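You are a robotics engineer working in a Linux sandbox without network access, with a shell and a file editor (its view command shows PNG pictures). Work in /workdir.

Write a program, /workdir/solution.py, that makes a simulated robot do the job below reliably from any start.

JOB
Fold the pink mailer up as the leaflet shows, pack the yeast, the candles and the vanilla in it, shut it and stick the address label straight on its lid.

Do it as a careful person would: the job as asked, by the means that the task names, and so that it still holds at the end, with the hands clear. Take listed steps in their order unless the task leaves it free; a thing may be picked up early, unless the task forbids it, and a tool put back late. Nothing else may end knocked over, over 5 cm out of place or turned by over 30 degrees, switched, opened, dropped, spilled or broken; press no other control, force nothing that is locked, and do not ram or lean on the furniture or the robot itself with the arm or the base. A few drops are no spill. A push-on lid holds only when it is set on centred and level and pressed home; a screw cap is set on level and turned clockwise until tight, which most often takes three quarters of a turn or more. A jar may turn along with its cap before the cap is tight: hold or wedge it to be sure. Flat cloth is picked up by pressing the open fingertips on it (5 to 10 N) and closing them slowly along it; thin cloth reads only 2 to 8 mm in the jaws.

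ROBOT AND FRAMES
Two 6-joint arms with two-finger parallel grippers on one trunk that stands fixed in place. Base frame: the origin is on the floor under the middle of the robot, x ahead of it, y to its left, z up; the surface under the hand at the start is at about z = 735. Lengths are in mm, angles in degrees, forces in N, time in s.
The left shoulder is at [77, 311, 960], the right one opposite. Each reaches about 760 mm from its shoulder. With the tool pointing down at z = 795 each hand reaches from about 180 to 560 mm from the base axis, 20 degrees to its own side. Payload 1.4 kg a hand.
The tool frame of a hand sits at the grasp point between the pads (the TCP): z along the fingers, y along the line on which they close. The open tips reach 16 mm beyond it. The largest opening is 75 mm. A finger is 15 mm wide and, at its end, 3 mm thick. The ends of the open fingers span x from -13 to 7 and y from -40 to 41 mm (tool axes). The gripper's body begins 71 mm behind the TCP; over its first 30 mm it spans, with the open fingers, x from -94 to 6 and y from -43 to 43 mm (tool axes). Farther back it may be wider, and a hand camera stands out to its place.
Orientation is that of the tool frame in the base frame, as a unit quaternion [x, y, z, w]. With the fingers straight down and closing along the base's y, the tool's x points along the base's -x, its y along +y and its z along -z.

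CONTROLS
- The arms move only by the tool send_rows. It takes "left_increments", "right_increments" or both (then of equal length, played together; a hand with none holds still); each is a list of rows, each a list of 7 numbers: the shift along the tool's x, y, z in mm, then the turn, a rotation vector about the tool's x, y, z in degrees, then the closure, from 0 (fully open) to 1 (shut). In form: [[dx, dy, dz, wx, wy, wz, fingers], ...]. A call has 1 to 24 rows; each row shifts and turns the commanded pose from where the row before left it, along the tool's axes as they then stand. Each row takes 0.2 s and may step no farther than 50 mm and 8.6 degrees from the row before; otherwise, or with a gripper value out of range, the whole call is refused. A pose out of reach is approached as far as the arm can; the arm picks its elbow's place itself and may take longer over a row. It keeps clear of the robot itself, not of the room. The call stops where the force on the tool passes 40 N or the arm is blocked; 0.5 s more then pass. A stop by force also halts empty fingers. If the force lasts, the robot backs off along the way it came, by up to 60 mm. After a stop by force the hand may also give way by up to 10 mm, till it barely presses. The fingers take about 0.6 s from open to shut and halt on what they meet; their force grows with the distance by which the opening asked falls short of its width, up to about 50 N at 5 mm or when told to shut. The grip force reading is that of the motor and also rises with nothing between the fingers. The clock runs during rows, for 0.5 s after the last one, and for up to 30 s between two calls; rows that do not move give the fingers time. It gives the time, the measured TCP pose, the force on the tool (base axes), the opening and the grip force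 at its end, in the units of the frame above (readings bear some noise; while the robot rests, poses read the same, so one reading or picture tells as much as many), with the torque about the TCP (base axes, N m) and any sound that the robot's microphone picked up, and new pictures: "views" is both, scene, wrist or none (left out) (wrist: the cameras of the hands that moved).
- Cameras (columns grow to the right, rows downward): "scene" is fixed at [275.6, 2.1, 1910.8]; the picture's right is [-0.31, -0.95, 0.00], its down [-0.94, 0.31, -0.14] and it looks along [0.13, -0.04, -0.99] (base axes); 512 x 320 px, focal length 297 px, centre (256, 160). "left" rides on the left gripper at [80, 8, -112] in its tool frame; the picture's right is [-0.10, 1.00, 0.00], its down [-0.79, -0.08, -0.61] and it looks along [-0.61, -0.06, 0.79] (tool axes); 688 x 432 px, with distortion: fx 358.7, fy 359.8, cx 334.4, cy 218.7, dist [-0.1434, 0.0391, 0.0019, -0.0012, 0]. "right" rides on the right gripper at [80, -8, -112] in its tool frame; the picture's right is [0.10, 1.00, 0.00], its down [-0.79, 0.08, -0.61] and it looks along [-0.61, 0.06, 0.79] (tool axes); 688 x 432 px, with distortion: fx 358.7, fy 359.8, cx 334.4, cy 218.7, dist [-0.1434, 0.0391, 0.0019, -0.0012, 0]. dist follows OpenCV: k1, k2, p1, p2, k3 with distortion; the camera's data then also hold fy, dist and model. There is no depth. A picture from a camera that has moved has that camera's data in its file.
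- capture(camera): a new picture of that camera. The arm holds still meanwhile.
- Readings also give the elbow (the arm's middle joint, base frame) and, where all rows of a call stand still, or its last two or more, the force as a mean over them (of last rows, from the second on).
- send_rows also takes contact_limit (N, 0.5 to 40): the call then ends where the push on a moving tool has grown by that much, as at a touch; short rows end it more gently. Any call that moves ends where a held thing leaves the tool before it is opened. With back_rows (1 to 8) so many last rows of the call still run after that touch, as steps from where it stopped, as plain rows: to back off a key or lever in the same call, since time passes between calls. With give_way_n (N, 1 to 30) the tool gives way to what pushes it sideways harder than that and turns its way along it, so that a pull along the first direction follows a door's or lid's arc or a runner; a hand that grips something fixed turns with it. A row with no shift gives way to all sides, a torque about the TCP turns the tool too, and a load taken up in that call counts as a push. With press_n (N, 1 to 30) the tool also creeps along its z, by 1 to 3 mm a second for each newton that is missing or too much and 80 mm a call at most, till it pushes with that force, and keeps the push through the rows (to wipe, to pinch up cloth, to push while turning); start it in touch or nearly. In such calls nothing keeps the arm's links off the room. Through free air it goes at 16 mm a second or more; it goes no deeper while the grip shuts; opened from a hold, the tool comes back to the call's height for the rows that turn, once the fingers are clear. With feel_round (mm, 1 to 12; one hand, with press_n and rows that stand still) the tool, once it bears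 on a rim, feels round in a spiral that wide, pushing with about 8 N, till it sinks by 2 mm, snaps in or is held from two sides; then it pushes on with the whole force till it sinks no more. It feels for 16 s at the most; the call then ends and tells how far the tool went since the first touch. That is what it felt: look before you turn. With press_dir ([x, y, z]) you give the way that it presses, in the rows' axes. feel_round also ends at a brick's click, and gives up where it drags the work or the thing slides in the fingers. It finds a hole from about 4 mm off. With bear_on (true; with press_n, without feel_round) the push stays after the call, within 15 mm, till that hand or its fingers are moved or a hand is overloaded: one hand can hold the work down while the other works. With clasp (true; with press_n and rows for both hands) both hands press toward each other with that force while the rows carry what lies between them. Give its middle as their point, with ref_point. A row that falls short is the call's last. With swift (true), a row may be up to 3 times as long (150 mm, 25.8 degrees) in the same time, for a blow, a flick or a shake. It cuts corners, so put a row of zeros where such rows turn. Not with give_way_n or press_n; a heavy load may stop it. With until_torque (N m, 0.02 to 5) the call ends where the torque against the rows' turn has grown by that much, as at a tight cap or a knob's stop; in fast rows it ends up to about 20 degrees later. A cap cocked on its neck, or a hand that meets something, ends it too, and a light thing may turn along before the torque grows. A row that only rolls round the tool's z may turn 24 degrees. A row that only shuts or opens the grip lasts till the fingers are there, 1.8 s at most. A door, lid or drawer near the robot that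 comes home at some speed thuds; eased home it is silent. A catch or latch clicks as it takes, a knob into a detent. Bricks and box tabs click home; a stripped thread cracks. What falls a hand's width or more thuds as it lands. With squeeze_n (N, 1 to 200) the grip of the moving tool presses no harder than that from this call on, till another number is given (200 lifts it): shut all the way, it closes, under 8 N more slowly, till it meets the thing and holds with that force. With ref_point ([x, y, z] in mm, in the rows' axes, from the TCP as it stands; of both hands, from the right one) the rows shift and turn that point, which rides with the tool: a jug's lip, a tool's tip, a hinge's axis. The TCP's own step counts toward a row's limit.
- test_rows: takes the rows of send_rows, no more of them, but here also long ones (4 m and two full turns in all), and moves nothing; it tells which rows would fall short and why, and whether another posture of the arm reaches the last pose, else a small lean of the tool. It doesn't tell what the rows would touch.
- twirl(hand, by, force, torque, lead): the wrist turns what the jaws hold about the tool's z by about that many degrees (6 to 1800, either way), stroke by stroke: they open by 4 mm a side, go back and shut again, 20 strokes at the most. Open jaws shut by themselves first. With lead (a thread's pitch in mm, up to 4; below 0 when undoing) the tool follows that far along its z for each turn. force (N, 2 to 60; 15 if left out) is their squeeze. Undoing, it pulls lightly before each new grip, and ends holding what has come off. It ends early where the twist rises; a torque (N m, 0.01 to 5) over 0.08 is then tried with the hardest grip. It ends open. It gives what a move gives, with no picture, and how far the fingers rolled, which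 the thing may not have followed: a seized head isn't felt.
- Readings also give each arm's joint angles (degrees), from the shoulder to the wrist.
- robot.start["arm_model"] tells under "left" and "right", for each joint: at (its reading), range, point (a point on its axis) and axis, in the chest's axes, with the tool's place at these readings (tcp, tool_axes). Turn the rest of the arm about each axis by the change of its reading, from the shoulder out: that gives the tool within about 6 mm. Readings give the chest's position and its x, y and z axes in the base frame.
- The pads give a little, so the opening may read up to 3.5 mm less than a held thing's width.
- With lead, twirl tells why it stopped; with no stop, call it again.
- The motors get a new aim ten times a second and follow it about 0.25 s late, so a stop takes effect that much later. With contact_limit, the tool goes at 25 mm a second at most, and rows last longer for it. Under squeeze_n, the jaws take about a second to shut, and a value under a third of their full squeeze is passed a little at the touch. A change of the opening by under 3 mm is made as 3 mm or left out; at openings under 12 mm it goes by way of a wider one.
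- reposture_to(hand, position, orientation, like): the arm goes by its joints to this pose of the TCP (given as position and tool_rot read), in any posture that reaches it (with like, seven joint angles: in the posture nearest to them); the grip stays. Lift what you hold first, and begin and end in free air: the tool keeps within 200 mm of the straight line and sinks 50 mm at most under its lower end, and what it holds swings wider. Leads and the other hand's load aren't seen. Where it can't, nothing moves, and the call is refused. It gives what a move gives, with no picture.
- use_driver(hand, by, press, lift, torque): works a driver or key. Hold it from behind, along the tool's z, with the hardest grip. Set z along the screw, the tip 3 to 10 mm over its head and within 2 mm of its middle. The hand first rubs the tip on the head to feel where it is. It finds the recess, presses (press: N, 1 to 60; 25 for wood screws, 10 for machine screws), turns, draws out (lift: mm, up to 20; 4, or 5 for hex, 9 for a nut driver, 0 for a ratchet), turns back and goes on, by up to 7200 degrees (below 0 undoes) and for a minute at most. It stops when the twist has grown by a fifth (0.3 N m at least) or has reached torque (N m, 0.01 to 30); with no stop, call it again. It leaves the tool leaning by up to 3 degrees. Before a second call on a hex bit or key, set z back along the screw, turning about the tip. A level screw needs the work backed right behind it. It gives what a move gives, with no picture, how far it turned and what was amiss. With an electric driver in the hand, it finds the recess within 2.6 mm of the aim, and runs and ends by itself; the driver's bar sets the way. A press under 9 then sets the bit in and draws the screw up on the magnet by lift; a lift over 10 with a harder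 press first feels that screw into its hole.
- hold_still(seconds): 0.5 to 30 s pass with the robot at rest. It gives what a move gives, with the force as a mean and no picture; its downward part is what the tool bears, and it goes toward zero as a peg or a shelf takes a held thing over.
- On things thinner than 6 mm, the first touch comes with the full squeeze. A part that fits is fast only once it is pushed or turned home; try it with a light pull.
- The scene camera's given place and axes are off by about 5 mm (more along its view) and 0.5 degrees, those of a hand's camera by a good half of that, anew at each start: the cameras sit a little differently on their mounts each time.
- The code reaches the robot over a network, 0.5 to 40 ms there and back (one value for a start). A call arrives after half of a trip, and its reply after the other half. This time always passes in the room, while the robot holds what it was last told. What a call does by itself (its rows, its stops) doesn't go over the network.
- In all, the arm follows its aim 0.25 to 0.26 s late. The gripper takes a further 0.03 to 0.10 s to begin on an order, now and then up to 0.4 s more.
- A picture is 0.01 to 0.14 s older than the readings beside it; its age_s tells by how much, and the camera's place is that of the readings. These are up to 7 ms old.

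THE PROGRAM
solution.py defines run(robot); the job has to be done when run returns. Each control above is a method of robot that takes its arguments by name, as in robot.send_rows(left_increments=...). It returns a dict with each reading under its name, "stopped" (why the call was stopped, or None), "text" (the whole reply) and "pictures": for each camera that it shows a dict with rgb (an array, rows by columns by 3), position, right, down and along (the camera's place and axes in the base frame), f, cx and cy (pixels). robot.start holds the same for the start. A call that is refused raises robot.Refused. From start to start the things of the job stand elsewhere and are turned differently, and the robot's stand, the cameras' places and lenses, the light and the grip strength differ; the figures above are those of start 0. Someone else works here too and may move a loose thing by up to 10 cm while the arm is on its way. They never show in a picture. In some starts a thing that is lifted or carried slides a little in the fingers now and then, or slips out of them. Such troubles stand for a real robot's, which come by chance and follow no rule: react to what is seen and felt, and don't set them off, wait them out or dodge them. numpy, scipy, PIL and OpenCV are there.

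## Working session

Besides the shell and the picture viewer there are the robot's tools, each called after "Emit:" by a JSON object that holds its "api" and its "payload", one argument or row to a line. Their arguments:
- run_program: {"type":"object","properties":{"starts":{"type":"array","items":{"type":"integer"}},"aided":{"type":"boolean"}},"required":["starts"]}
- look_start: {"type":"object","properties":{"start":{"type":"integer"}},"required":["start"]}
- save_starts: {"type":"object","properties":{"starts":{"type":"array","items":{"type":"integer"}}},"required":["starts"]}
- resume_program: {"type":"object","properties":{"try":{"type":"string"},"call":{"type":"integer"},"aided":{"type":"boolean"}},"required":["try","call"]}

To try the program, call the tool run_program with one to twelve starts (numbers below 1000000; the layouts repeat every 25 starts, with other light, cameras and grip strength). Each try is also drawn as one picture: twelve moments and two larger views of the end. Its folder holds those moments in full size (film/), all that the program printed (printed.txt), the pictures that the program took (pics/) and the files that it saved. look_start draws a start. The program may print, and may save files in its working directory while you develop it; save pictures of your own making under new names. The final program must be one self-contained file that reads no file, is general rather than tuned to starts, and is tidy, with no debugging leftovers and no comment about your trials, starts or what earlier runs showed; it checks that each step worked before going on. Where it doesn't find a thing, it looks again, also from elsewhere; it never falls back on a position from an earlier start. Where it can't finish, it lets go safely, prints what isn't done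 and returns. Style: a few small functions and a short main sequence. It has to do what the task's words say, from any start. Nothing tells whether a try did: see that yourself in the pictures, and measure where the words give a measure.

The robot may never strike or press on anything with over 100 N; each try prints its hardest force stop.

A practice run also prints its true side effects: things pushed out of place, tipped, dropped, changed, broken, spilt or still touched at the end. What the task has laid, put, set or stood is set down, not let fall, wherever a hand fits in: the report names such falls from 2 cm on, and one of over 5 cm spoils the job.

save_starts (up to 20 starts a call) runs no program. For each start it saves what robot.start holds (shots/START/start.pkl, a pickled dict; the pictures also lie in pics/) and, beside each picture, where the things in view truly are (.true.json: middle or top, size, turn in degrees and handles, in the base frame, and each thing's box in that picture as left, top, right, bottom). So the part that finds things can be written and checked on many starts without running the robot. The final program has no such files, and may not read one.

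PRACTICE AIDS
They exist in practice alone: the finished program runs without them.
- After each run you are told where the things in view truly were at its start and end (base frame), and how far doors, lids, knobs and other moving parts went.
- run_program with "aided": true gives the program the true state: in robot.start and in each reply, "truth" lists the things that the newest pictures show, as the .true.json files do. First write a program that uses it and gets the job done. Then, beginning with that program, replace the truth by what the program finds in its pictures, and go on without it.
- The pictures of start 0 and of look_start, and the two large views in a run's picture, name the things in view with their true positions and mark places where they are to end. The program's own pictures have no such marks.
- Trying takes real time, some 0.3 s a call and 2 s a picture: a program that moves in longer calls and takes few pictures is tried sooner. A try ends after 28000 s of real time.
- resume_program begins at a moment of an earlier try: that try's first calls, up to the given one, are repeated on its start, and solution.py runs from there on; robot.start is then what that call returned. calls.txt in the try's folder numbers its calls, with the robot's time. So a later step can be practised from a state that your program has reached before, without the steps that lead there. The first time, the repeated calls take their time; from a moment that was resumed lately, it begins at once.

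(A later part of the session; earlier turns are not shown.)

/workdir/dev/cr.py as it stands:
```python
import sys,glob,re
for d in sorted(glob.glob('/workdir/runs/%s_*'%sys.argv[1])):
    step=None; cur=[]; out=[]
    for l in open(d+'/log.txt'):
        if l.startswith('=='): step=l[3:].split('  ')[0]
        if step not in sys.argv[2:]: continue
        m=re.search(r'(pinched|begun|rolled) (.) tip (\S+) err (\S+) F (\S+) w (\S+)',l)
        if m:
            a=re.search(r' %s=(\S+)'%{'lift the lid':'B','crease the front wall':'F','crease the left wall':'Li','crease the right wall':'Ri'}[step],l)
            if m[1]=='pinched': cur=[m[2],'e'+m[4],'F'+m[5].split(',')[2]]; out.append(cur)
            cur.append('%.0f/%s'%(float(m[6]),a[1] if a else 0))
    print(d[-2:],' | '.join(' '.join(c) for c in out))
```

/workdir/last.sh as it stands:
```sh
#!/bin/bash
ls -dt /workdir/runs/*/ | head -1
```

```bash
cd /workdir && cat src/a_core.py src/h_main.py src/i_run.py
```

```text
import math
import re
from collections import namedtuple
from contextlib import contextmanager
from functools import lru_cache

import cv2
import numpy as np
from scipy.ndimage import map_coordinates
from scipy.spatial.distance import cdist
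from scipy.spatial.transform import Rotation

TABLE = 735.0
CARD = 3.0
X, Y, Z = np.eye(3)
JOINTS = [0, 1, 3, 4, 5, 6]
TIP = np.array([2.0, 0.0, 16.0])  # between the fingertips, from the TCP
CAMERA = np.array([82.0, 0.0, -132.0])  # the middle of a hand's camera, from TIP
ADRIFT = 32  # rows that fall short by more than this in all end a move

# Where the fingertips are, the tool's axes, and the force that the tips exert.
Pose = namedtuple("Pose", "p R f", defaults=[np.zeros(3)])


class Failed(Exception):
    """A step that could not be done."""


@contextmanager
def tolerating():
    """Let a move fail, where a look at the result follows anyway."""
    try:
        yield
    except Failed as trouble:
        print("trouble:", trouble)


def first(items):
    """The first of these that is not None, if any."""
    return next(filter(None, items), None)


def vec(*v):
    return np.array(v, float)


def norm(v):
    return float(np.linalg.norm(v))


def unit(v):
    return np.asarray(v, float) / norm(v)


def without(v, directions):
    return v - sum(d * (v @ d) for d in directions)


def rot(v):
    return cv2.Rodrigues(np.asarray(v, float))[0]


def rotvec(R):
    return Rotation.from_matrix(R).as_rotvec()


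def turn(axis, degrees):
    return rot(unit(axis) * math.radians(degrees))


def wrap(angle, full=360):
    return (angle + full / 2) % full - full / 2


def frame(z, x):
    """Tool axes with the fingers along z and the camera's side toward x."""
    z = unit(z)
    x = unit(np.asarray(x, float) - z * np.dot(z, x))
    return np.stack([x, np.cross(z, x), z], 1)


DOWN = frame(-Z, -X)


def between(a, b, step, swing, least=1):
    """Poses from a (left out) to b, at most step mm and swing degrees apart."""
    w = rotvec(b.R @ a.R.T)
    n = math.ceil(max(least, norm(b.p - a.p) / step, math.degrees(norm(w)) / swing, norm(b.f - a.f) / 2.5))
    return [Pose(a.p + (b.p - a.p) * s, rot(w * s) @ a.R, a.f + (b.f - a.f) * s) for s in np.arange(1, n + 1) / n]


class Arm:
    """One arm: its kinematics, its calibration and what it was last told."""

    SAG = vec(0, 0.08, 0.0, 0.7, 0.7, 1.5)  # unread give, degrees per N m of weight
    GIVE = np.degrees(1e-3 / vec(80, 80, 80, 10, 10, 10))  # the motors' give, degrees per N mm
    HOME = vec(20, 20, 100, 40, 80, 0)
    BAND = vec(0.26, 0.82, 0.55, 0.58, 0.52, 0.42)  # by how much friction holds each joint back

    def __init__(self, name, start):
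        model, chest = start["arm_model"][name], vec(*start["chest position"])
        self.name, self.side = name, 1 if name == "left" else -1
        self.q0 = vec(*model["at"])[JOINTS]
        self.limits = np.array(model["range"])[JOINTS]
        self.limits[2, 0] = 13  # where the elbow is straight
        self.points = np.array(model["point"])[JOINTS] + chest
        self.axes = [unit(model["axis"][j]) for j in JOINTS]
        self.tool = Rotation.from_matrix(np.array(model["tool_axes"]).T).as_matrix()
        self.tip = vec(*model["tcp"]) + chest + self.tool @ TIP
        self.cal = np.zeros(15)  # joint offsets, base shift, camera shift, camera turn
        self.grip, self.busy = 0.0, False
        self.point = np.zeros(3)  # the point of the hand that poses refer to, from TIP
        self.read(start)
        self.rebase()
        picture = start["pictures"][name]
        p, R, _ = self.reading
        axes = np.stack([picture[k] for k in ("right", "down", "along")], 1)
        self.mount = R.T @ (picture["position"] - p), R.T @ axes

    def read(self, reply):
        key = self.name + "_"
        self.q = vec(*reply[key + "joint angles"])[JOINTS]
        R = Rotation.from_quat(reply[key + "tool_rot"]).as_matrix()
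        self.reading = Pose(vec(*reply[key + "position"]) + R @ TIP, R)
        self.force = vec(*reply[key + "wrist_force"])
        self.width = reply[key + "gripper_width"]

    def use(self, point=(0, 0, 0)):
        """Let poses and pushes refer to this point of the hand."""
        self.point = vec(*point)

    def rebase(self):
        """After a stop the command restarts from where the hand is."""
        self.sent, self.q_aim, self.push = self.tcp(self.q), self.q, np.zeros(3)
        self.bias, self.lag = np.zeros(6), np.zeros(6)
        self.adrift = 0.0  # by how much rows have fallen short since

    def realign(self):
        """Estimate the command of a free hand anew."""
        held_back = self.BAND * self.lag
        self.rebase()
        self.sent = self.tcp(self.q + held_back)

    def sync(self, *held):
        """Make up from now on for the hand's present miss, except along the directions in which it is held."""
        p, R, points, axes = self.chain(self.q)
        J = np.hstack([np.cross(axes, p + R @ self.point - points), axes]).T
        miss = J @ (self.q_aim - self.q)
        miss = np.linalg.solve(J, np.r_[without(miss[:3], held), miss[3:]])
        self.bias += miss
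        self.q_aim = self.q_aim - miss

    def chain(self, q):
        R, t, points, axes = np.eye(3), np.zeros(3), [], []
        for axis, point, angle in zip(self.axes, self.points, np.radians(q - self.q0)):
            points.append(R @ point + t)
            axes.append(R @ axis)
            R = R @ rot(axis * angle)
            t = points[-1] - R @ point
        return R @ self.tip + t, R @ self.tool, np.array(points), np.array(axes)

    def sag(self, q, push=np.zeros(3)):
        """How far the links give, unread, under their weight and the tips' push."""
        p, R, points, axes = self.chain(q)
        centres = np.vstack([(points[1:4] + points[2:5]) / 2, points[5], p + R @ vec(-37, 0, -111)])
        moments = np.cumsum((centres * vec(1.2, 0.9, 0.4, 0.35, 0.7)[:, None])[::-1], 0)[::-1]
        levers = moments - points[1:] * vec(3.55, 2.35, 1.45, 1.05, 0.7)[:, None]
        weight = 9.81 * vec(0, *(axes[1:, 1] * levers[:, 0] - axes[1:, 0] * levers[:, 1]))
        return self.SAG * 1e-3 * (weight - np.cross(axes, p + R @ self.point - points) @ push)

    def true_pose(self, q, cal=None, sag=None):
        cal = self.cal if cal is None else cal
        p, R = self.chain(q + cal[:6] + (self.sag(q, self.push) if sag is None else sag))[:2]
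        return Pose(p + cal[6:9], R)

    @property
    def pose(self):
        p, R, _ = self.true_pose(self.q)
        return Pose(p + R @ self.point + self.reading.p - self.chain(self.q)[0], R)

    @property
    def aim(self):
        p, R, _ = self.true_pose(self.q_aim)
        return Pose(p + R @ self.point, R, self.push)

    def solve(self, pose, q):
        """Joint readings that truly put the tool at pose, and by how much they miss it. At a joint's end the tool's lean gives way."""
        low, high = self.limits.T + [[3], [-3]]
        for i in range(40):
            if i < 3 or i % 4 == 0:
                offset = self.cal[:6] + self.sag(q, pose.f)
            p, R, points, axes = self.chain(q + offset)
            p = p + R @ self.point
            free = np.ones(6, bool)
            for lever in (200, 15):
                miss = np.r_[pose.p - self.cal[6:9] - p, lever * rotvec(pose.R @ R.T)]
                J = np.hstack([np.cross(axes, p - points), lever * axes]).T * free
                step = np.degrees(np.linalg.solve(J.T @ J + 10 * np.eye(6), J.T @ miss))
                free = np.where(step < 0, q > low, q < high)
                if free.all() or i < 12:
                    break
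            if norm(miss) < 0.1 or abs(step).max() < 0.003:
                break
            q = np.clip(q + step * min(1, 25 / abs(step).max()), low, high)
        return q, norm(miss)

    def posture(self, pose):
        return self.solve(pose, self.HOME * vec(self.side, 1, 1, 1, 1, 1))

    def room(self, pose):
        """How many degrees the joints keep from their limits at pose."""
        q, miss = self.posture(pose)
        return abs(q - self.limits.T).min() * (miss < 1)

    def reaches(self, pose):
        """Whether the arm gets there with some room in its joints, and with fingers, camera and wrist clear of the trunk."""
        tip = pose.p - pose.R @ self.point - self.cal[6:9]
        parts = [(tip + pose.R @ spot, size) for spot, size in (((0, 0, 0), 45), (CAMERA, 20), ((-46, 0, -245), 35))]
        return all(p[0] - size > 165 or abs(p[1]) > 460 for p, size in parts) and self.room(pose) > 7

    def command(self, pose):
        q, miss = self.solve(pose, self.q_aim)
        if miss > 3:
            raise Failed(f"the {self.name} hand does not reach {pose.p.round()}")
        return self.steer(q, pose.f)

    def steer(self, q, push=np.zeros(3)):
        """What to tell the arm so that its joints come to q, with friction and the push made up for."""
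        self.lag = np.clip(self.lag + (q - self.q_aim) / 0.08, -1, 1)
        self.q_aim, self.push = q, push
        p, R, points, axes = self.chain(q)
        give = self.GIVE * (np.cross(axes, p + R @ self.point - points) @ push)
        q = q + self.bias + self.BAND * self.lag + give
        return self.tcp(np.clip(q, self.limits[:, 0] + 0.5, self.limits[:, 1] - 0.5))

    def tcp(self, q):
        p, R = self.chain(q)[:2]
        return Pose(p - R @ TIP, R)

    def row(self, target):
        """The row that takes the command on to target."""
        (p, R, _), self.sent = self.sent, target
        return [*np.r_[R.T @ (target.p - p), np.degrees(rotvec(R.T @ target.R))].round(5).tolist(), self.grip]


class Bot:
    """Both arms, moved in true base coordinates."""

    def __init__(self, robot):
        self.robot, self.last, self.clicks = robot, robot.start, 0
        self.left, self.right = self.arms = Arm("left", robot.start), Arm("right", robot.start)

    @property
    def origin(self):
        """Where the robot stands, in the frame in which the scene camera sees things."""
        return (self.left.cal[6:9] + self.right.cal[6:9]) / 2

    def note(self, reply):
        self.last = reply
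        self.clicks += sum(line.count("click") for line in reply["text"].split("\n") if line.startswith("heard"))
        for arm in self.arms:
            arm.read(reply)
            for line in re.findall(arm.name + " hand out of reach.*", reply["text"]):
                short = re.findall(r"short by ([\d.]+) mm and ([\d.]+)", line) or [(10, 0)]
                arm.adrift += 1 + max(float(mm) + 3 * float(degrees) for mm, degrees in short) + ADRIFT * ("would meet" in line)

    def send(self, targets, **options):
        """Send lists of commands, one for each arm and all of one length. A grip that merely shifts does not end it."""
        count, done = len(next(iter(targets.values()))), 0
        for _ in range(count + 5):
            rows, index = {arm.name + "_increments": [] for arm in targets}, []
            for i in range(done, count):
                n = max(len(between(arm.sent, steps[i], 49, 8.5)) for arm, steps in targets.items())
                if len(index) + n > 24:
                    break
                index += [i] * n
                for arm, steps in targets.items():
                    rows[arm.name + "_increments"] += map(arm.row, between(arm.sent, steps[i], 49, 8.5, n))
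            self.note(self.robot.send_rows(**rows, **options))
            stop, done = self.last["stopped"], index[-1] + 1
            if stop:
                if "held thing left" not in stop:
                    break
                done = index[int(re.search(r"row (\d+)", stop)[1]) - 1]
                targets = {arm: targets.get(arm, [arm.sent] * count) for arm in self.arms}
                for arm in self.arms:
                    arm.sent = arm.tcp(arm.q)
            if done == count or any(arm.adrift > ADRIFT for arm in targets):
                return
        for arm in self.arms:
            arm.rebase()
            arm.busy |= arm in targets
        raise Failed(stop)

    def play(self, paths, **options):
        """Take each hand through its list of poses."""
        before = {arm: (arm.q_aim, arm.push) for arm in paths}
        try:
            targets = {arm: [arm.command(pose) for pose in poses] for arm, poses in paths.items()}
        except Failed:
            for arm in paths:
                arm.q_aim, arm.push = before[arm]
            raise
        for arm in paths:
            arm.busy = True
        self.send(targets, **options)
        for arm in paths:
            if arm.adrift > ADRIFT:
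                arm.rebase()
                arm.adrift = 1
                raise Failed(f"the {arm.name} hand fell short")

    def path(self, arm, poses, step):
        out, at = [], arm.aim
        for pose in poses:
            out += between(at, pose, step, min(6.0, step))
            at = pose
        return out

    def go(self, arm, *poses, step=35, grip=None, **options):
        if grip is not None:
            arm.grip = grip
        self.play({arm: self.path(arm, poses, step)}, **options)

    def travel(self, arm, pose, grip=None):
        """Take a raised hand to pose by turning its joints evenly, never dipping on the way."""
        goal, miss = arm.posture(pose)
        if miss > 3:
            raise Failed(f"the {arm.name} hand does not reach {pose.p.round()}")
        if grip is not None:
            arm.grip = grip
        arm.bias *= 0
        for _ in range(3):
            if arm.adrift:
                arm.realign()
            start, steps = arm.aim.p, []
            n = math.ceil(max(0.1, abs(goal - arm.q_aim).max() / 6, norm(pose.p - start) / 38))
            for q, floor in zip(np.linspace(arm.q_aim, goal, n + 1)[1:], np.linspace(start[2], pose.p[2], n + 1)[1:]):
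                p, R, _ = arm.true_pose(q)
                p = p + R @ arm.point
                raised, miss = arm.solve(Pose(vec(p[0], p[1], max(p[2], floor)), R), q)
                steps.append(raised if miss < 1 else q)
            self.send({arm: [arm.steer(q) for q in steps]})
            if not arm.adrift:
                return

    def land(self, arm, pose, back=12 * Z):
        """Bring a free hand exactly to pose, coming from pose + back."""
        near, short = Pose(pose.p + back, pose.R), np.inf
        for allowed in (14, 8, 5):
            self.play({arm: self.path(arm, [near], 35) + between(near, pose, 14, 6)})
            miss = arm.pose.p - pose.p
            short = min(short, miss @ unit(back))
            if short > allowed:
                raise Failed(f"the {arm.name} hand came down on something")
            arm.sync()
            if norm(miss) < 1.5:
                break

    def follow(self, arm, *poses, step=8):
        """Go through poses one by one, making up for the load met on the way."""
        for pose in poses:
            self.go(arm, pose, step=step)
            arm.sync()

    def jaws(self, arm, opening, rows=3, **options):
        arm.grip = 1 - opening / 75
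        self.send({arm: [arm.sent] * rows}, **options)

    def wait(self, seconds):
        self.note(self.robot.hold_still(seconds=seconds))


def hand(camera, ahead=0, outward=0):
    """Tool axes: fingers down with the camera at that bearing, then the wrist leant so many degrees toward x and y."""
    return rot(np.radians([-outward, ahead, 0])) @ frame(-Z, turn(Z, camera) @ X)


class Place:
    """A frame on the table; with side -1 its y is mirrored, so that one recipe serves both sides."""

    def __init__(self, x, y, heading, side=1):
        self.origin, self.heading, self.side = vec(x, y, TABLE), heading, side
        self.axes = turn(Z, heading) * vec(1, side, 1)

    def toward(self, arm):
        return Place(*self.origin[:2], self.heading, arm.side)

    def world(self, p):
        return self.origin + np.asarray(p, float) @ self.axes.T

    def local(self, p):
        return (p - self.origin) @ self.axes

    def __call__(self, p, R, f=(0, 0, 0)):
        return Pose(self.world(p), self.axes @ R * vec(1, self.side, 1), self.axes @ f)


def crease_side(bot, arm, helper, box, attempt):
    crease(bot, arm, box.place, (9, 174), (0, 1), 67, hand(180, -15, 0), 42, attempt)
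    box["inner", arm.side] = 21


def lift_back(bot, arm, helper, box, attempt):
    """Raise the back wall and lid part way, which leaves room to push the mailer on from the robot."""
    if box["back"] < 13:
        if not crease(bot, arm, box.place, (65.5, 116), (1, 0), 65.5, hand(90, 0, 0), 52, attempt, by_ear=True):
            raise Failed("the back wall slipped out of the fingers")
    hold(bot, helper, box.place, (5, 10, CARD), hand(90, -20, 15))
    stroke(bot, arm, box.place, "back", {}, 10, 90, 40 * Y)
    bot.wait(2)
    relax(bot, arm, box.place, "back", {}, 90, vec(0, 60, 20))
    box["back"] = 41


def crease_front(bot, arm, helper, box, attempt):
    crease(bot, arm, box.place, (-61.5, 60), (-1, 0), 69, hand(90, 0, 18), 41, attempt)
    box["front"] = 20


def raise_front(bot, arm, helper, box, attempt):
    top = 147 if box["front"] < 70 else 152
    hold(bot, helper, box.place, (32, 30, CARD), hand(90, 0, 35))
    stroke(bot, arm, box.place, "front", {}, max(12, box["front"] - 12), top, -20 * X)
    bot.wait(5)
    relax(bot, arm, box.place, "front", {}, top, vec(-15, 0, 20))
    box["front"], box["front ear", LEFT], box["front ear", RIGHT] = 86, -14, -14


def raise_back(bot, arm, helper, box, attempt):
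    hold(bot, helper, box.place, (-5, 150, CARD), hand(180, 0, 40))
    stroke(bot, arm, box.place, "back", {}, box["back"] - 8, 136, 40 * Y)
    bot.wait(5)
    relax(bot, arm, box.place, "back", {}, 136, vec(0, 60, 20))
    box["back"] = 76


def turn_back_ear(bot, arm, helper, box, attempt):
    hold(bot, helper, box.place, (0, 22, CARD), hand(90, 0, 30), height=170)
    stroke(bot, arm, box.place, "back ear", {"back": 69}, -15, 157 + attempt / 2, vec(5, 45, 35))
    bot.wait(4)
    relax(bot, arm, box.place, "back ear", {"back": 69}, 157, vec(0, 30, 40))
    box["back"], box["back ear", arm.side] = 66, 89


def turn_front_ear(bot, arm, helper, box, attempt):
    ear = box["front ear", arm.side]
    hold(bot, helper, box.place, (0, 135, CARD), hand(90, 0, 35), force=15)
    turn_ear(bot, arm, box.place, ear if ear > 45 else 0, attempt > 0 and ear <= 45)
    box["front ear", arm.side] = 89


def lock_side(bot, arm, helper, box, attempt):
    if box["outer", helper.side] > 85:
        clamp(bot, helper, box.place, (-15, 95, 50), hand(180, -29, 0))
    else:
        anchor(bot, helper, box.place, box["back"])
    outer, inner = box["outer", arm.side], box["top", arm.side] + box["inner", arm.side]
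    box["outer", arm.side], box["top", arm.side], box["inner", arm.side] = 90, 30, 90
    fold_side(bot, arm, box.place, outer, inner)
    for name in ("front ear", "back ear", "outer", "top", "inner"):
        box[name, arm.side] = 90
    box["front"] = box["back"] = 90


def clamp_front(bot, arm, box):
    clamp(bot, arm, box.place, (-61.5, 45, 46), hand(90, 0, 48))


def turn_flap(bot, arm, helper, box, attempt):
    clamp_front(bot, helper, box)
    bend_flap(bot, arm, box.place)
    box["flap"], box["lid"] = 66, -9


def turn_wing(bot, arm, helper, box, attempt):
    clamp_front(bot, helper, box)
    fold_wing(bot, arm, box.place)
    box["wing", arm.side] = 90


def shut(bot, arm, helper, box, attempt):
    if attempt % 2 and box["lid"] < 30:  # a wing may have caught on its wall
        for pair in (bot.arms, bot.arms[::-1]):
            turn_wing(bot, *pair, box, attempt)
            for each in pair:
                let_go(bot, each)
            look(bot, box)
    shut_lid(bot, arm, box.place, box["lid"])
    box["lid"], box["flap"] = 91, 88


def folding(action, side, panel, least=None, also=()):
    """A step in which the hand on one side repeats an action till a look shows the panel bent by at least that angle.

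    With no angle given, the action itself tells whether it has worked.
    """

    def step(bot, table):
        box = table.box
        for attempt in range(8):
            if max(box["outer", LEFT], box["outer", RIGHT]) < 10 and not at_station(table, 1.5):
                bring_to_station(bot, table)
            arm, helper = bot.arms[::side or (LEFT if box.state[1] > bot.origin[1] else RIGHT)]
            sure = False
            with tolerating():
                action(bot, arm, helper, box, attempt)
                sure = not least
            let_go(bot, arm)
            let_go(bot, helper)
            expected = box[panel]
            look(bot, box, [] if sure else [panel, *also])
            if sure or least and box[panel] >= least - 0.5 * attempt:
                if expected > 80:
                    box[panel] = expected
                return
        raise Failed(f"the fold stays at {box[panel]:.0f} degrees")

    return step


def settle(bot, table):
    bring_to_station(bot, table)
    calibrate(bot, table.box)


def push_on(bot, table):
    table.station[0] = bot.origin[0] + 408
    bring_to_station(bot, table)


def swing(bot, table):
    """Turn the shut box so that the label hand can meet it square."""
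    table.station = vec(bot.origin[0] + 455, table.station[1] + 15, 24)
    bring_to_station(bot, table, 2.5)


def fetch_label(bot, table):
    """Bring the label over the box with the right hand; gives that hand's axes in the label's frame."""
    label, arm = table.label, bot.right
    for _ in range(4):
        view = first(see_from(bot, arm, label.place.world(75 * Z), label.place(Z, hand(90, lean, 0)).R, (250,)) for lean in (-45, -30, -15, 0))
        if not spot(view, label, label.state[:2], 40, label.state[2] + np.arange(-20, 21, 10)):
            find(bot, table, label)
        cart(bot, label, 'label')
        taking, R = pinch_axes(arm, label.place)
        print('skew', np.degrees(rotvec(taking @ hand(90, -45, 0).T)))
        with tolerating():
            take_label(bot, arm, label.place, taking)
            bot.travel(arm, peeled(Place(*label_state(table.box)), R, 125, 72))
            if not spot(see(bot), label, label.state[:2], 15, label.state[2:]):
                return R
        let_go(bot, arm)
    raise Failed("the label did not come off the feeder")


def label_box(bot, table):
    box, (left, right) = table.box, bot.arms
    R = fetch_label(bot, table)
    stick_label(bot, right, left, aim_label(bot, right, left, box, R), Place(*label_state(box)), R)
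    lookout(bot, right, box)
    dab(bot, left, Place(*label_state(box)))
    look(bot, box)
    for arm in bot.arms:
        withdraw(bot, arm)
    stuck, wanted = Block("pale", 85, 60, 71, 71), label_state(box)
    seen = spot(see(bot), stuck, wanted[:2], 25, wanted[2] + vec(-12, 0, 12))
    cart(bot, stuck, 'stuck')
    if not seen or abs(stuck.state[2] - wanted[2]) > 6:
        raise Failed("the label does not show straight on the lid")


LEFT, RIGHT, NEARER = 1, -1, 0
STEPS = {
    "find the things": survey,
    "move the cartons aside": clear_station,
    "lay the blank straight": settle,
    "crease the left wall": folding(crease_side, LEFT, ("inner", LEFT), 14),
    "crease the right wall": folding(crease_side, RIGHT, ("inner", RIGHT), 14),
    "lift the lid": folding(lift_back, NEARER, "back", 30),
    "push the blank on": push_on,
    "crease the front wall": folding(crease_front, NEARER, "front", 14),
    "raise the front wall": folding(raise_front, NEARER, "front", 76),
    "raise the back wall": folding(raise_back, NEARER, "back", 69),
    "turn in the left back ear": folding(turn_back_ear, LEFT, ("back ear", LEFT), 70),
    "turn in the right back ear": folding(turn_back_ear, RIGHT, ("back ear", RIGHT), 70),
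    "turn in the left front ear": folding(turn_front_ear, LEFT, ("front ear", LEFT), 60),
    "turn in the right front ear": folding(turn_front_ear, RIGHT, ("front ear", RIGHT), 60),
    "lock the left wall": folding(lock_side, LEFT, ("outer", LEFT), also=[("inner", LEFT)]),
    "lock the right wall": folding(lock_side, RIGHT, ("outer", RIGHT), also=[("inner", RIGHT)]),
    "pack the cartons": pack,
    "bend the flap": folding(turn_flap, LEFT, "flap", 42),
    "fold the left wing": folding(turn_wing, LEFT, ("wing", LEFT), 76),
    "fold the right wing": folding(turn_wing, RIGHT, ("wing", RIGHT), 76),
    "shut the lid": folding(shut, NEARER, "lid", 85, ["flap"]),
    "turn the box": swing,
    "stick on the label": label_box,
}


def run(robot):
    bot, table = Bot(robot), Table()
    for done, step in enumerate(STEPS.values()):
        try:
            step(bot, table)
        except (Failed, robot.Refused) as trouble:
            print(f"Stopped: {trouble}. Not done: {', '.join(list(STEPS)[done:])}.")
            break
    else:
        print("The mailer is folded, packed, shut and labelled.")
    for action in (let_go, withdraw):
        for arm in bot.arms:
            with tolerating():
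                action(bot, arm)
```

```bash
cd /workdir && cat src/d_fold.py
```

```text
def hold(bot, arm, box, spot, R, force=20, height=130):
    """Press something to the table with closed fingers."""
    arm.use()
    side, at = box.toward(arm), vec(*spot)
    bot.travel(arm, side(at + height * Z, R), grip=1)
    bot.go(arm, side(at + 15 * Z, R))
    bot.go(arm, side(at, R), side(at, R, -force * Z), step=5)


def clamp(bot, arm, box, spot, R):
    """Hold the box down by one of its walls."""
    side, at = box.toward(arm), vec(*spot)
    arm.use()
    bot.travel(arm, side(at + 80 * Z, R), grip=0.4)
    bot.land(arm, side(at, R), 35 * Z)
    bot.jaws(arm, 0, rows=5, squeeze_n=40)
    if arm.width < 1:
        raise Failed("the wall was missed")
    bot.go(arm, side(at, R, -16 * Z), step=5)
    show(bot, arm, side, 'clamped')


def crease(bot, arm, box, hinge, out, length, R, angle, attempt, by_ear=False):
    """Break a flat panel's crease: one finger presses by the hinge, the other grips the free edge, and the hand rolls.

    Each attempt takes a slightly different place and dip of the hand. Gives whether the panel stayed in the fingers.
    """
    side, out = box.toward(arm), vec(*out, 0)
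    axis, press = np.cross(out, Z), -23 * Z
    inner = -arm.side * np.sign(R[:, 1] @ out) * Y
    opening = min(75, length + 6)
    shift, dip = ((0, 2.5), (1, 1.5), (0, 0.8), (3, 1.8), (2, 3.5), (-1, 1.5), (2, 0.3))[(attempt + by_ear) % 7]
    pivot, level = vec(*hinge, CARD) + out * (length - opening + shift), turn(axis, -dip) @ R
    arm.use(inner * (opening / 2 + 3))
    bot.travel(arm, side(pivot + 100 * Z, level), grip=1 - opening / 75)
    bot.land(arm, side(pivot + 8 * Z, level))
    bot.go(arm, side(pivot, level), side(pivot, level, press), step=4)
    bot.jaws(arm, length - 9, rows=5, squeeze_n=10)
    show(bot, arm, side, 'pinched')
    arm.use(inner * (arm.width / 2 + 4.5))
    pivot[:2] = side.local(arm.aim.p)[:2]
    bot.go(arm, side(pivot, turn(axis, 2) @ R, press), step=0.6)
    show(bot, arm, side, 'begun')
    if by_ear:  # once the ear has lifted a little, less push lets the pressing finger slide up to its other edge
        bot.go(arm, side(pivot, turn(axis, 7) @ R, press), step=1.3, squeeze_n=12)
        show(bot, arm, side, 'begun')
        bot.go(arm, *[side(pivot + 2 * out, turn(axis, 8) @ R, press / 2)] * 3, squeeze_n=17)
        show(bot, arm, side, 'begun')
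    bot.go(arm, side(pivot, turn(axis, angle) @ R, press), step=4, squeeze_n=20)
    bot.wait(2)
    show(bot, arm, side, 'rolled')
    held = arm.width > length - 8
    rolled = turn(axis, 0.7 * (angle - 14)) @ R
    bot.go(arm, side(pivot, rolled, press), side(pivot + 3 * Z, rolled), step=5)
    bot.go(arm, side(pivot + 3 * Z - 25 * rolled[:, 2], rolled), step=8, grip=1 - min(75, length + 5) / 75, squeeze_n=200)
    bot.go(arm, side(pivot + vec(10, 70, 110), R))
    arm.use()
    arm.busy = False
    return held


# How a fingertip pushes each panel round. A row gives, for one angle of the fold: the tip's place on the flat
# blank and its distance behind the panel, the hand's bearing and leans, the push, and the jaws' opening.
STROKES = {
    "back": [(10, 262, 70, 26, 180, -33, 46, 0.3, 0), (45, 258, 60, 24, 180, -30, 48, 1.2, 0),
             (70, 272, 60, 16, 180, -20, 48, 1.3, 0), (90, 270, 60, 7, 180, -12, 50, 1.3, 0), (140, 270, 60, 4, 180, 0, 50, 1.4, 0)],
    "front": [(12, -130, 60, 10, 90, -20, 25, 0, 0), (22, -127, 60, 13, 90, -20, 25, 0.5, 0), (45, -124, 60, 9.5, 90, -20, 25, 3.5, 0),
              (62, -121, 60, 7, 90, -21, 25, 4, 0), (76, -114, 60, 5, 90, -21, 25, 4, 0), (90, -110, 60, 3.5, 90, -22, 25, 4.5, 0),
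              (132, -110, 60, 3, 90, -14, 25, 5, 0), (150, -112, 60, 3, 90, -8, 22, 11, 0)],
    "back ear": [(-15, 90, 140, 8, 195, -10, 48, 0, 0), (20, 90, 139, 4, 200, -10, 48, 2, 0),
                 (90, 90, 137, 4, 220, -25, 42, 2, 0), (150, 90, 139, 2, 240, -38, 28, 2, 0), (160, 90, 140, 2, 244, -38, 25, 2, 0)],
    "side": [(14, 24, 237, 12, 180, -20, 25, 0, 0), (22, 24, 234, 16, 180, -22, 25, 0.3, 0), (52, 24, 226, 10, 180, -34, 22, 1.2, 0),
             (82, 24, 224, 4, 180, -44, 15, 1.3, 0), (97, 24, 224, 4, 180, -44, 10, 1.3, 72), (128, 24, 224, 4, 180, -44, 14, 2, 72),
             (154, 24, 224, 3, 180, -44, 21, 3, 72), (167, 24, 224, 2, 180, -44, 23, 3, 62), (180, 25, 223, 1, 180, -44, 21, 3.5, 59),
             (213, 28, 222, 0, 180, -44, 10, 5, 50), (240, 30, 224, 0, 180, -42, 2, 4, 38), (255, 30, 224, 0, 180, -42, -2, 2, 27),
             (270, 30, 224, 0, 180, -42, -2, 0, 14)],
}
ROLLING = 185  # from this angle of the side stroke on, the second finger keeps the outer wall upright


def stroke_pose(side, name, folds, angle):
    """The hand's pose and opening at one angle of a stroke, and the directions in which the card then holds the hand."""
    keys = np.array(STROKES[name])
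    u, v, behind, bearing, ahead, outward, push, opening = (np.interp(angle, keys[:, 0], k) for k in keys.T[1:])
    tool, pull, held = hand(bearing, ahead, outward), 0, [Y]
    if name == "back":
        R, t = lift({"back": angle, "lid": min(8, angle / 6)}, "flap")
    elif name == "front":
        R, t = lift({name: angle}, name)
    elif name == "back ear":
        R, t = lift({**folds, (name, 1): angle}, (name, 1))
        held = []
    elif folds["inner"] > 70 and angle < ROLLING:  # rolled in before: the second finger first puts the outer wall back up
        R, t = lift({("outer", 1): min(90, angle - ROLLING + 100)}, ("outer", 1))
        tool = turn(X, np.interp(angle, (125, ROLLING), (-42, -22))) @ hand(180, -44, 0)
        return side(R @ vec(u, 154, 0) + t - 37 * tool[:, 1], tool, np.interp(angle, (135, 175), (0, 4)) * R[:, 2]), 74, [side.axes @ X]
    else:
        top = np.interp(angle, (22, 52, 213, 270), (0, 9, 13, 70))
        outer = np.clip(angle - top - max(26, min(70, folds["inner"] + 5)), 0, 90)
        R, t = lift({("outer", 1): outer, ("top", 1): top, ("inner", 1): angle - outer - top}, ("inner", 1))
        tool, held = turn(X, -outward) @ hand(bearing, ahead, 0), [X, Y] if angle >= ROLLING else [X]
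        pull = np.interp(angle, (110, 140, 170, 182, 213, 240, 262), (0, 2, 2, 3.5, 6, 5, 1)) * (Y + 0.5 * (angle >= ROLLING) * Z)
    tip = R @ vec(u, v, -behind) + t + tool[:, 1] * np.sign(tool[1, 1]) * opening / 2
    tip[2] = max(tip[2], 11)
    return side(tip, tool, push * R[:, 2] - pull), opening, [side.axes @ d for d in held]


def stroke(bot, arm, box, name, folds, start, top, away):
    """Come in from `away` and push a panel round from start to top degrees."""
    side = box.toward(arm)
    arm.use()
    (p, R, _), opening, _ = stroke_pose(side, name, folds, start)
    near = p + side.axes @ away
    bot.travel(arm, Pose(vec(*near[:2], max(near[2] + 30, TABLE + 130)), R), grip=1 - opening / 75)
    bot.go(arm, Pose(near + 30 * Z, R), Pose(near + 12 * Z, R))
    arm.sync()
    bot.go(arm, Pose(near, R), Pose(p, R), step=9)
    arm.sync()
    unloaded = arm.bias.copy()
    for angle in [*np.linspace(start, top, round((top - start) / 13) + 1)[1:], top, top]:
        pose, opening, held = stroke_pose(side, name, folds, angle)
        if len(held) > 1 and unloaded is not None:
            arm.bias, unloaded = unloaded, None
        for _ in range(4):
            bot.go(arm, pose, step=12, grip=1 - opening / 75, squeeze_n=10)
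            push = without(pose.f, held)
            lag = (pose.p - arm.pose.p) @ push / max(0.1, norm(push))
            show(bot, arm, side, '%s %d' % (name, angle), pose)
            arm.sync(*held)
            if lag < 4.5:
                break
        else:
            raise Failed(f"the {name} panel did not give way")


def relax(bot, arm, box, name, folds, top, away):
    """Let a panel spring back gently and leave it."""
    side = box.toward(arm)
    angles = np.linspace(top, 0.7 * (top - 20) - 15, 7)[1:]
    poses = [stroke_pose(side, name, folds, angle)[0] for angle in angles]
    arm.bias *= 0
    bot.go(arm, *[Pose(p, R, f * share) for (p, R, f), share in zip(poses, (0.8, 0.6, 0.4, 0.2, 0, 0))], step=12)
    bot.go(arm, Pose(poses[-1].p + side.axes @ away, poses[-1].R))
    show(bot, arm, side, name + ' left')
    rise(bot, arm)


def turn_ear(bot, arm, box, start, splayed):
    """Take a front ear that stands at start degrees by its top edge, and turn it in well past square. One that is splayed back is swept up first."""
    side = box.toward(arm)

    def at(angle, above=0):
        R, t = lift({"front": 87, ("front ear", 1): angle}, ("front ear", 1))
        tool = lift({"front": 87, ("front ear", 1): max(angle, 30)}, ("front ear", 1))[0] @ turn(Z, 10) @ frame(X, -Y)
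        return side(R @ vec(-114, 126, CARD / 2) + t + above * Z, tool)

    gripped = max(start, 30)
    arm.use()
    p, R, _ = at(start)
    p = p + splayed * side.axes @ vec(-12, -23, 0)
    bot.travel(arm, Pose(p + 90 * Z, R), grip=0 if splayed else 0.2)
    bot.land(arm, Pose(p, R), 35 * Z)
    if splayed:
        bot.go(arm, at(gripped), step=6, grip=0.4)
    bot.go(arm, *[at(gripped)] * 3, step=6, grip=1, squeeze_n=20)
    show(bot, arm, side, 'gripped')
    bot.go(arm, *map(at, np.linspace(gripped, 156, 13)[1:]))
    bot.wait(4)
    show(bot, arm, side, 'turned')
    bot.go(arm, *map(at, (135, 115, 95)))
    bot.jaws(arm, 22, squeeze_n=200)
    bot.go(arm, at(95, 40), at(95, 100))
    show(bot, arm, side, 'ear left')
    rise(bot, arm)


def anchor(bot, arm, box, back):
    """Pull the back wall upright by one of its ears, and hold the mailer down by it."""
    side = box.toward(arm)

    def at(wall, ear, above=0, press=0):
        R, t = lift({"back": wall, ("back ear", 1): ear}, ("back ear", 1))
        tool = hand(180, 48 - wall, 0)
        return side(R @ vec(98, 136, CARD / 2) + t - above * tool[:, 2], tool, -press * Z)

    arm.use()
    bot.travel(arm, at(back, 78, 110), grip=0.35)
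    bot.land(arm, at(back, 78), 35 * Z)
    bot.jaws(arm, 0, squeeze_n=40)
    show(bot, arm, side, 'gripped')
    if arm.width < 1:
        raise Failed("the back ear was missed")
    bot.go(arm, at(85, 88, press=4), at(85.5, 88, press=11), step=4)
    show(bot, arm, side, 'anchored')


def seat(bot, arm, box):
    """Push the rolled-in wall flat with one finger, without pinching it, and press on its top with the palm till the tabs click."""
    side, clicks = box.toward(arm), bot.clicks

    def at(height, out=0, press=0):
        return side((-42, 95.3, height), hand(180, -45, 0), (0, out, -press))

    arm.use((47, 0, -47))
    arm.bias *= 0
    for out in (7, 7, 8, 6, 9, 7, 8):
        with tolerating():
            bot.jaws(arm, 18, squeeze_n=200)
            bot.go(arm, at(30, 3), step=5)
            tab(bot, arm, 'leant')
            bot.jaws(arm, 10.8)
            if not 9.6 < arm.width < 12:
                continue
            bot.go(arm, at(17, out - 1, 4), at(17, out, 12), at(17, out, 29), step=3)
            bot.wait(2)
            tab(bot, arm, 'pressed')
            bot.go(arm, at(17, 1, 29), step=3)
            bot.wait(1.5)
            bot.go(arm, at(17, 0, 12), step=3)
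        tab(bot, arm, 'eased')
        if bot.clicks >= clicks + 2:
            break
    else:
        raise Failed("the side wall's tabs did not click")
    with tolerating():
        bot.jaws(arm, 17)
        bot.go(arm, at(19, 0, 27), step=3)
        bot.wait(1.5)
        tab(bot, arm, 'home')
        bot.go(arm, at(19, 0, 10), step=3)


def fold_side(bot, arm, box, outer, inner):
    """Raise a side wall whose two panels are bent by these angles, roll it in over the ears and lock it."""
    if outer < 8 and inner < 35:
        start, away = 14, 18 * Y
    else:
        start, away = outer - 13 + (inner if inner <= 70 else ROLLING - 100), vec(0, 14, 4)
    stroke(bot, arm, box, "side", {"inner": inner}, start, 240, away)
    bot.go(arm, *[stroke_pose(box.toward(arm), "side", {"inner": inner}, 262)[0]] * 5, step=4, grip=1, squeeze_n=25)
    bot.jaws(arm, 0, squeeze_n=45)
    bot.wait(2)
    tab(bot, arm, 'pinched')
    if not 7 < arm.width < 12:
        raise Failed("the side wall did not roll in over the ears")
    seat(bot, arm, box)
```

```bash
cd /workdir && ls -d */094* */*/094* 2>/dev/null; ./last.sh; python3 dev/cr.py 094 'lift the lid'; python3 dev/cr.py 093 'lift the lid'
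```

```text
runs/094_start46
runs/094_start50
runs/094_start52
runs/094_start63
runs/094_start70
/workdir/runs/094_start50/
46 l e-0,-0,-2 F24 68/0 57/0 56/0 57/0 55/0 | l e-2,-2,-2 F24 69/0 58/0 55/0 56/0 54/0 | l e-3,2,-1 F22 70/0 70/3 67/7 61/7 61/50
50 r e-6,2,3 F28 67/0 67/3 66/8 56/0 54/0 | r e-5,0,3 F28 65/0 57/0 56/0 57/0 55/0 | r e2,1,3 F28 66/0 56/0 56/0 56/0 55/0 | r e-1,1,3 F28 60/0 60/4 60/10 60/10 60/54
52 r e-7,2,3 F28 67/0 67/3 67/7 56/0 55/0 | r e-6,2,3 F28 68/0 68/3 68/8 57/0 56/0 | r e-6,2,3 F28 62/0 62/3 62/7 62/8 62/51
63 r e-5,1,-1 F26 65/0 65/3 65/7 62/8 61/51
70 r e-7,1,4 F29 65/0 65/3 65/7 62/8 61/52
50 r e9,-1,3 F27 66/0 58/0 58/0 58/0 58/0 58/0 56/0 | r e-7,3,3 F29 67/0 67/3 67/6 66/8 66/12 66/16 56/0 | r e6,-2,3 F25 67/0 57/0 56/0 56/0 56/0 56/0 55/0 | r e2,0,4 F25 57/0 56/0 56/0 56/0 56/0 55/0 54/0 | r e-4,1,3 F29 68/0 67/5 67/7 67/10 67/14 67/19 62/52
51 r e-1,0,-0 F26 65/0 65/4 65/6 65/9 65/12 64/16 56/0 | r e-5,0,-0 F24 68/0 67/4 65/7 65/9 65/13 62/17 61/51
52 r e-3,-1,3 F26 65/0 65/4 65/6 64/9 64/12 64/17 55/0 | r e-3,1,2 F23 62/0 61/3 61/6 61/9 61/13 61/17 62/52
54 r e-3,3,3 F27 66/0 66/4 66/6 66/9 65/12 62/17 61/51
55 r e-1,-3,3 F25 63/0 63/4 63/6 63/9 63/12 62/16 62/51
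57 r e-1,2,3 F27 65/0 64/4 64/6 64/8 64/12 64/16 61/51
60 r e0,-2,4 F25 64/0 64/4 63/7 63/10 63/13 63/18 62/52
63 r e-3,2,-1 F25 67/0 65/4 65/6 64/8 64/12 57/0 56/0 | r e-6,0,-1 F25 66/0 65/4 65/6 65/8 65/12 64/17 55/0 | r e3,1,-1 F25 58/0 58/0 58/0 58/0 58/0 57/0 56/0 | r e-5,2,-1 F25 66/0 66/3 66/6 65/9 63/12 62/17 61/50
66 r e-3,2,4 F26 67/0 66/4 66/7 66/10 66/13 65/17 62/51
67 l e-4,2,2 F26 65/0 65/4 65/6 65/9 64/13 64/17 61/50
70 r e-4,2,5 F30 65/0 65/4 65/6 65/9 65/12 56/0 54/0 | r e-6,2,5 F29 64/0 64/3 64/6 64/9 63/12 63/16 61/52
71 l e4,1,-1 F22 58/0 56/0 56/0 56/0 56/0 56/0 55/0 | l e-2,-2,-1 F23 70/0 70/3 70/5 69/8 69/12 64/16 61/49
```

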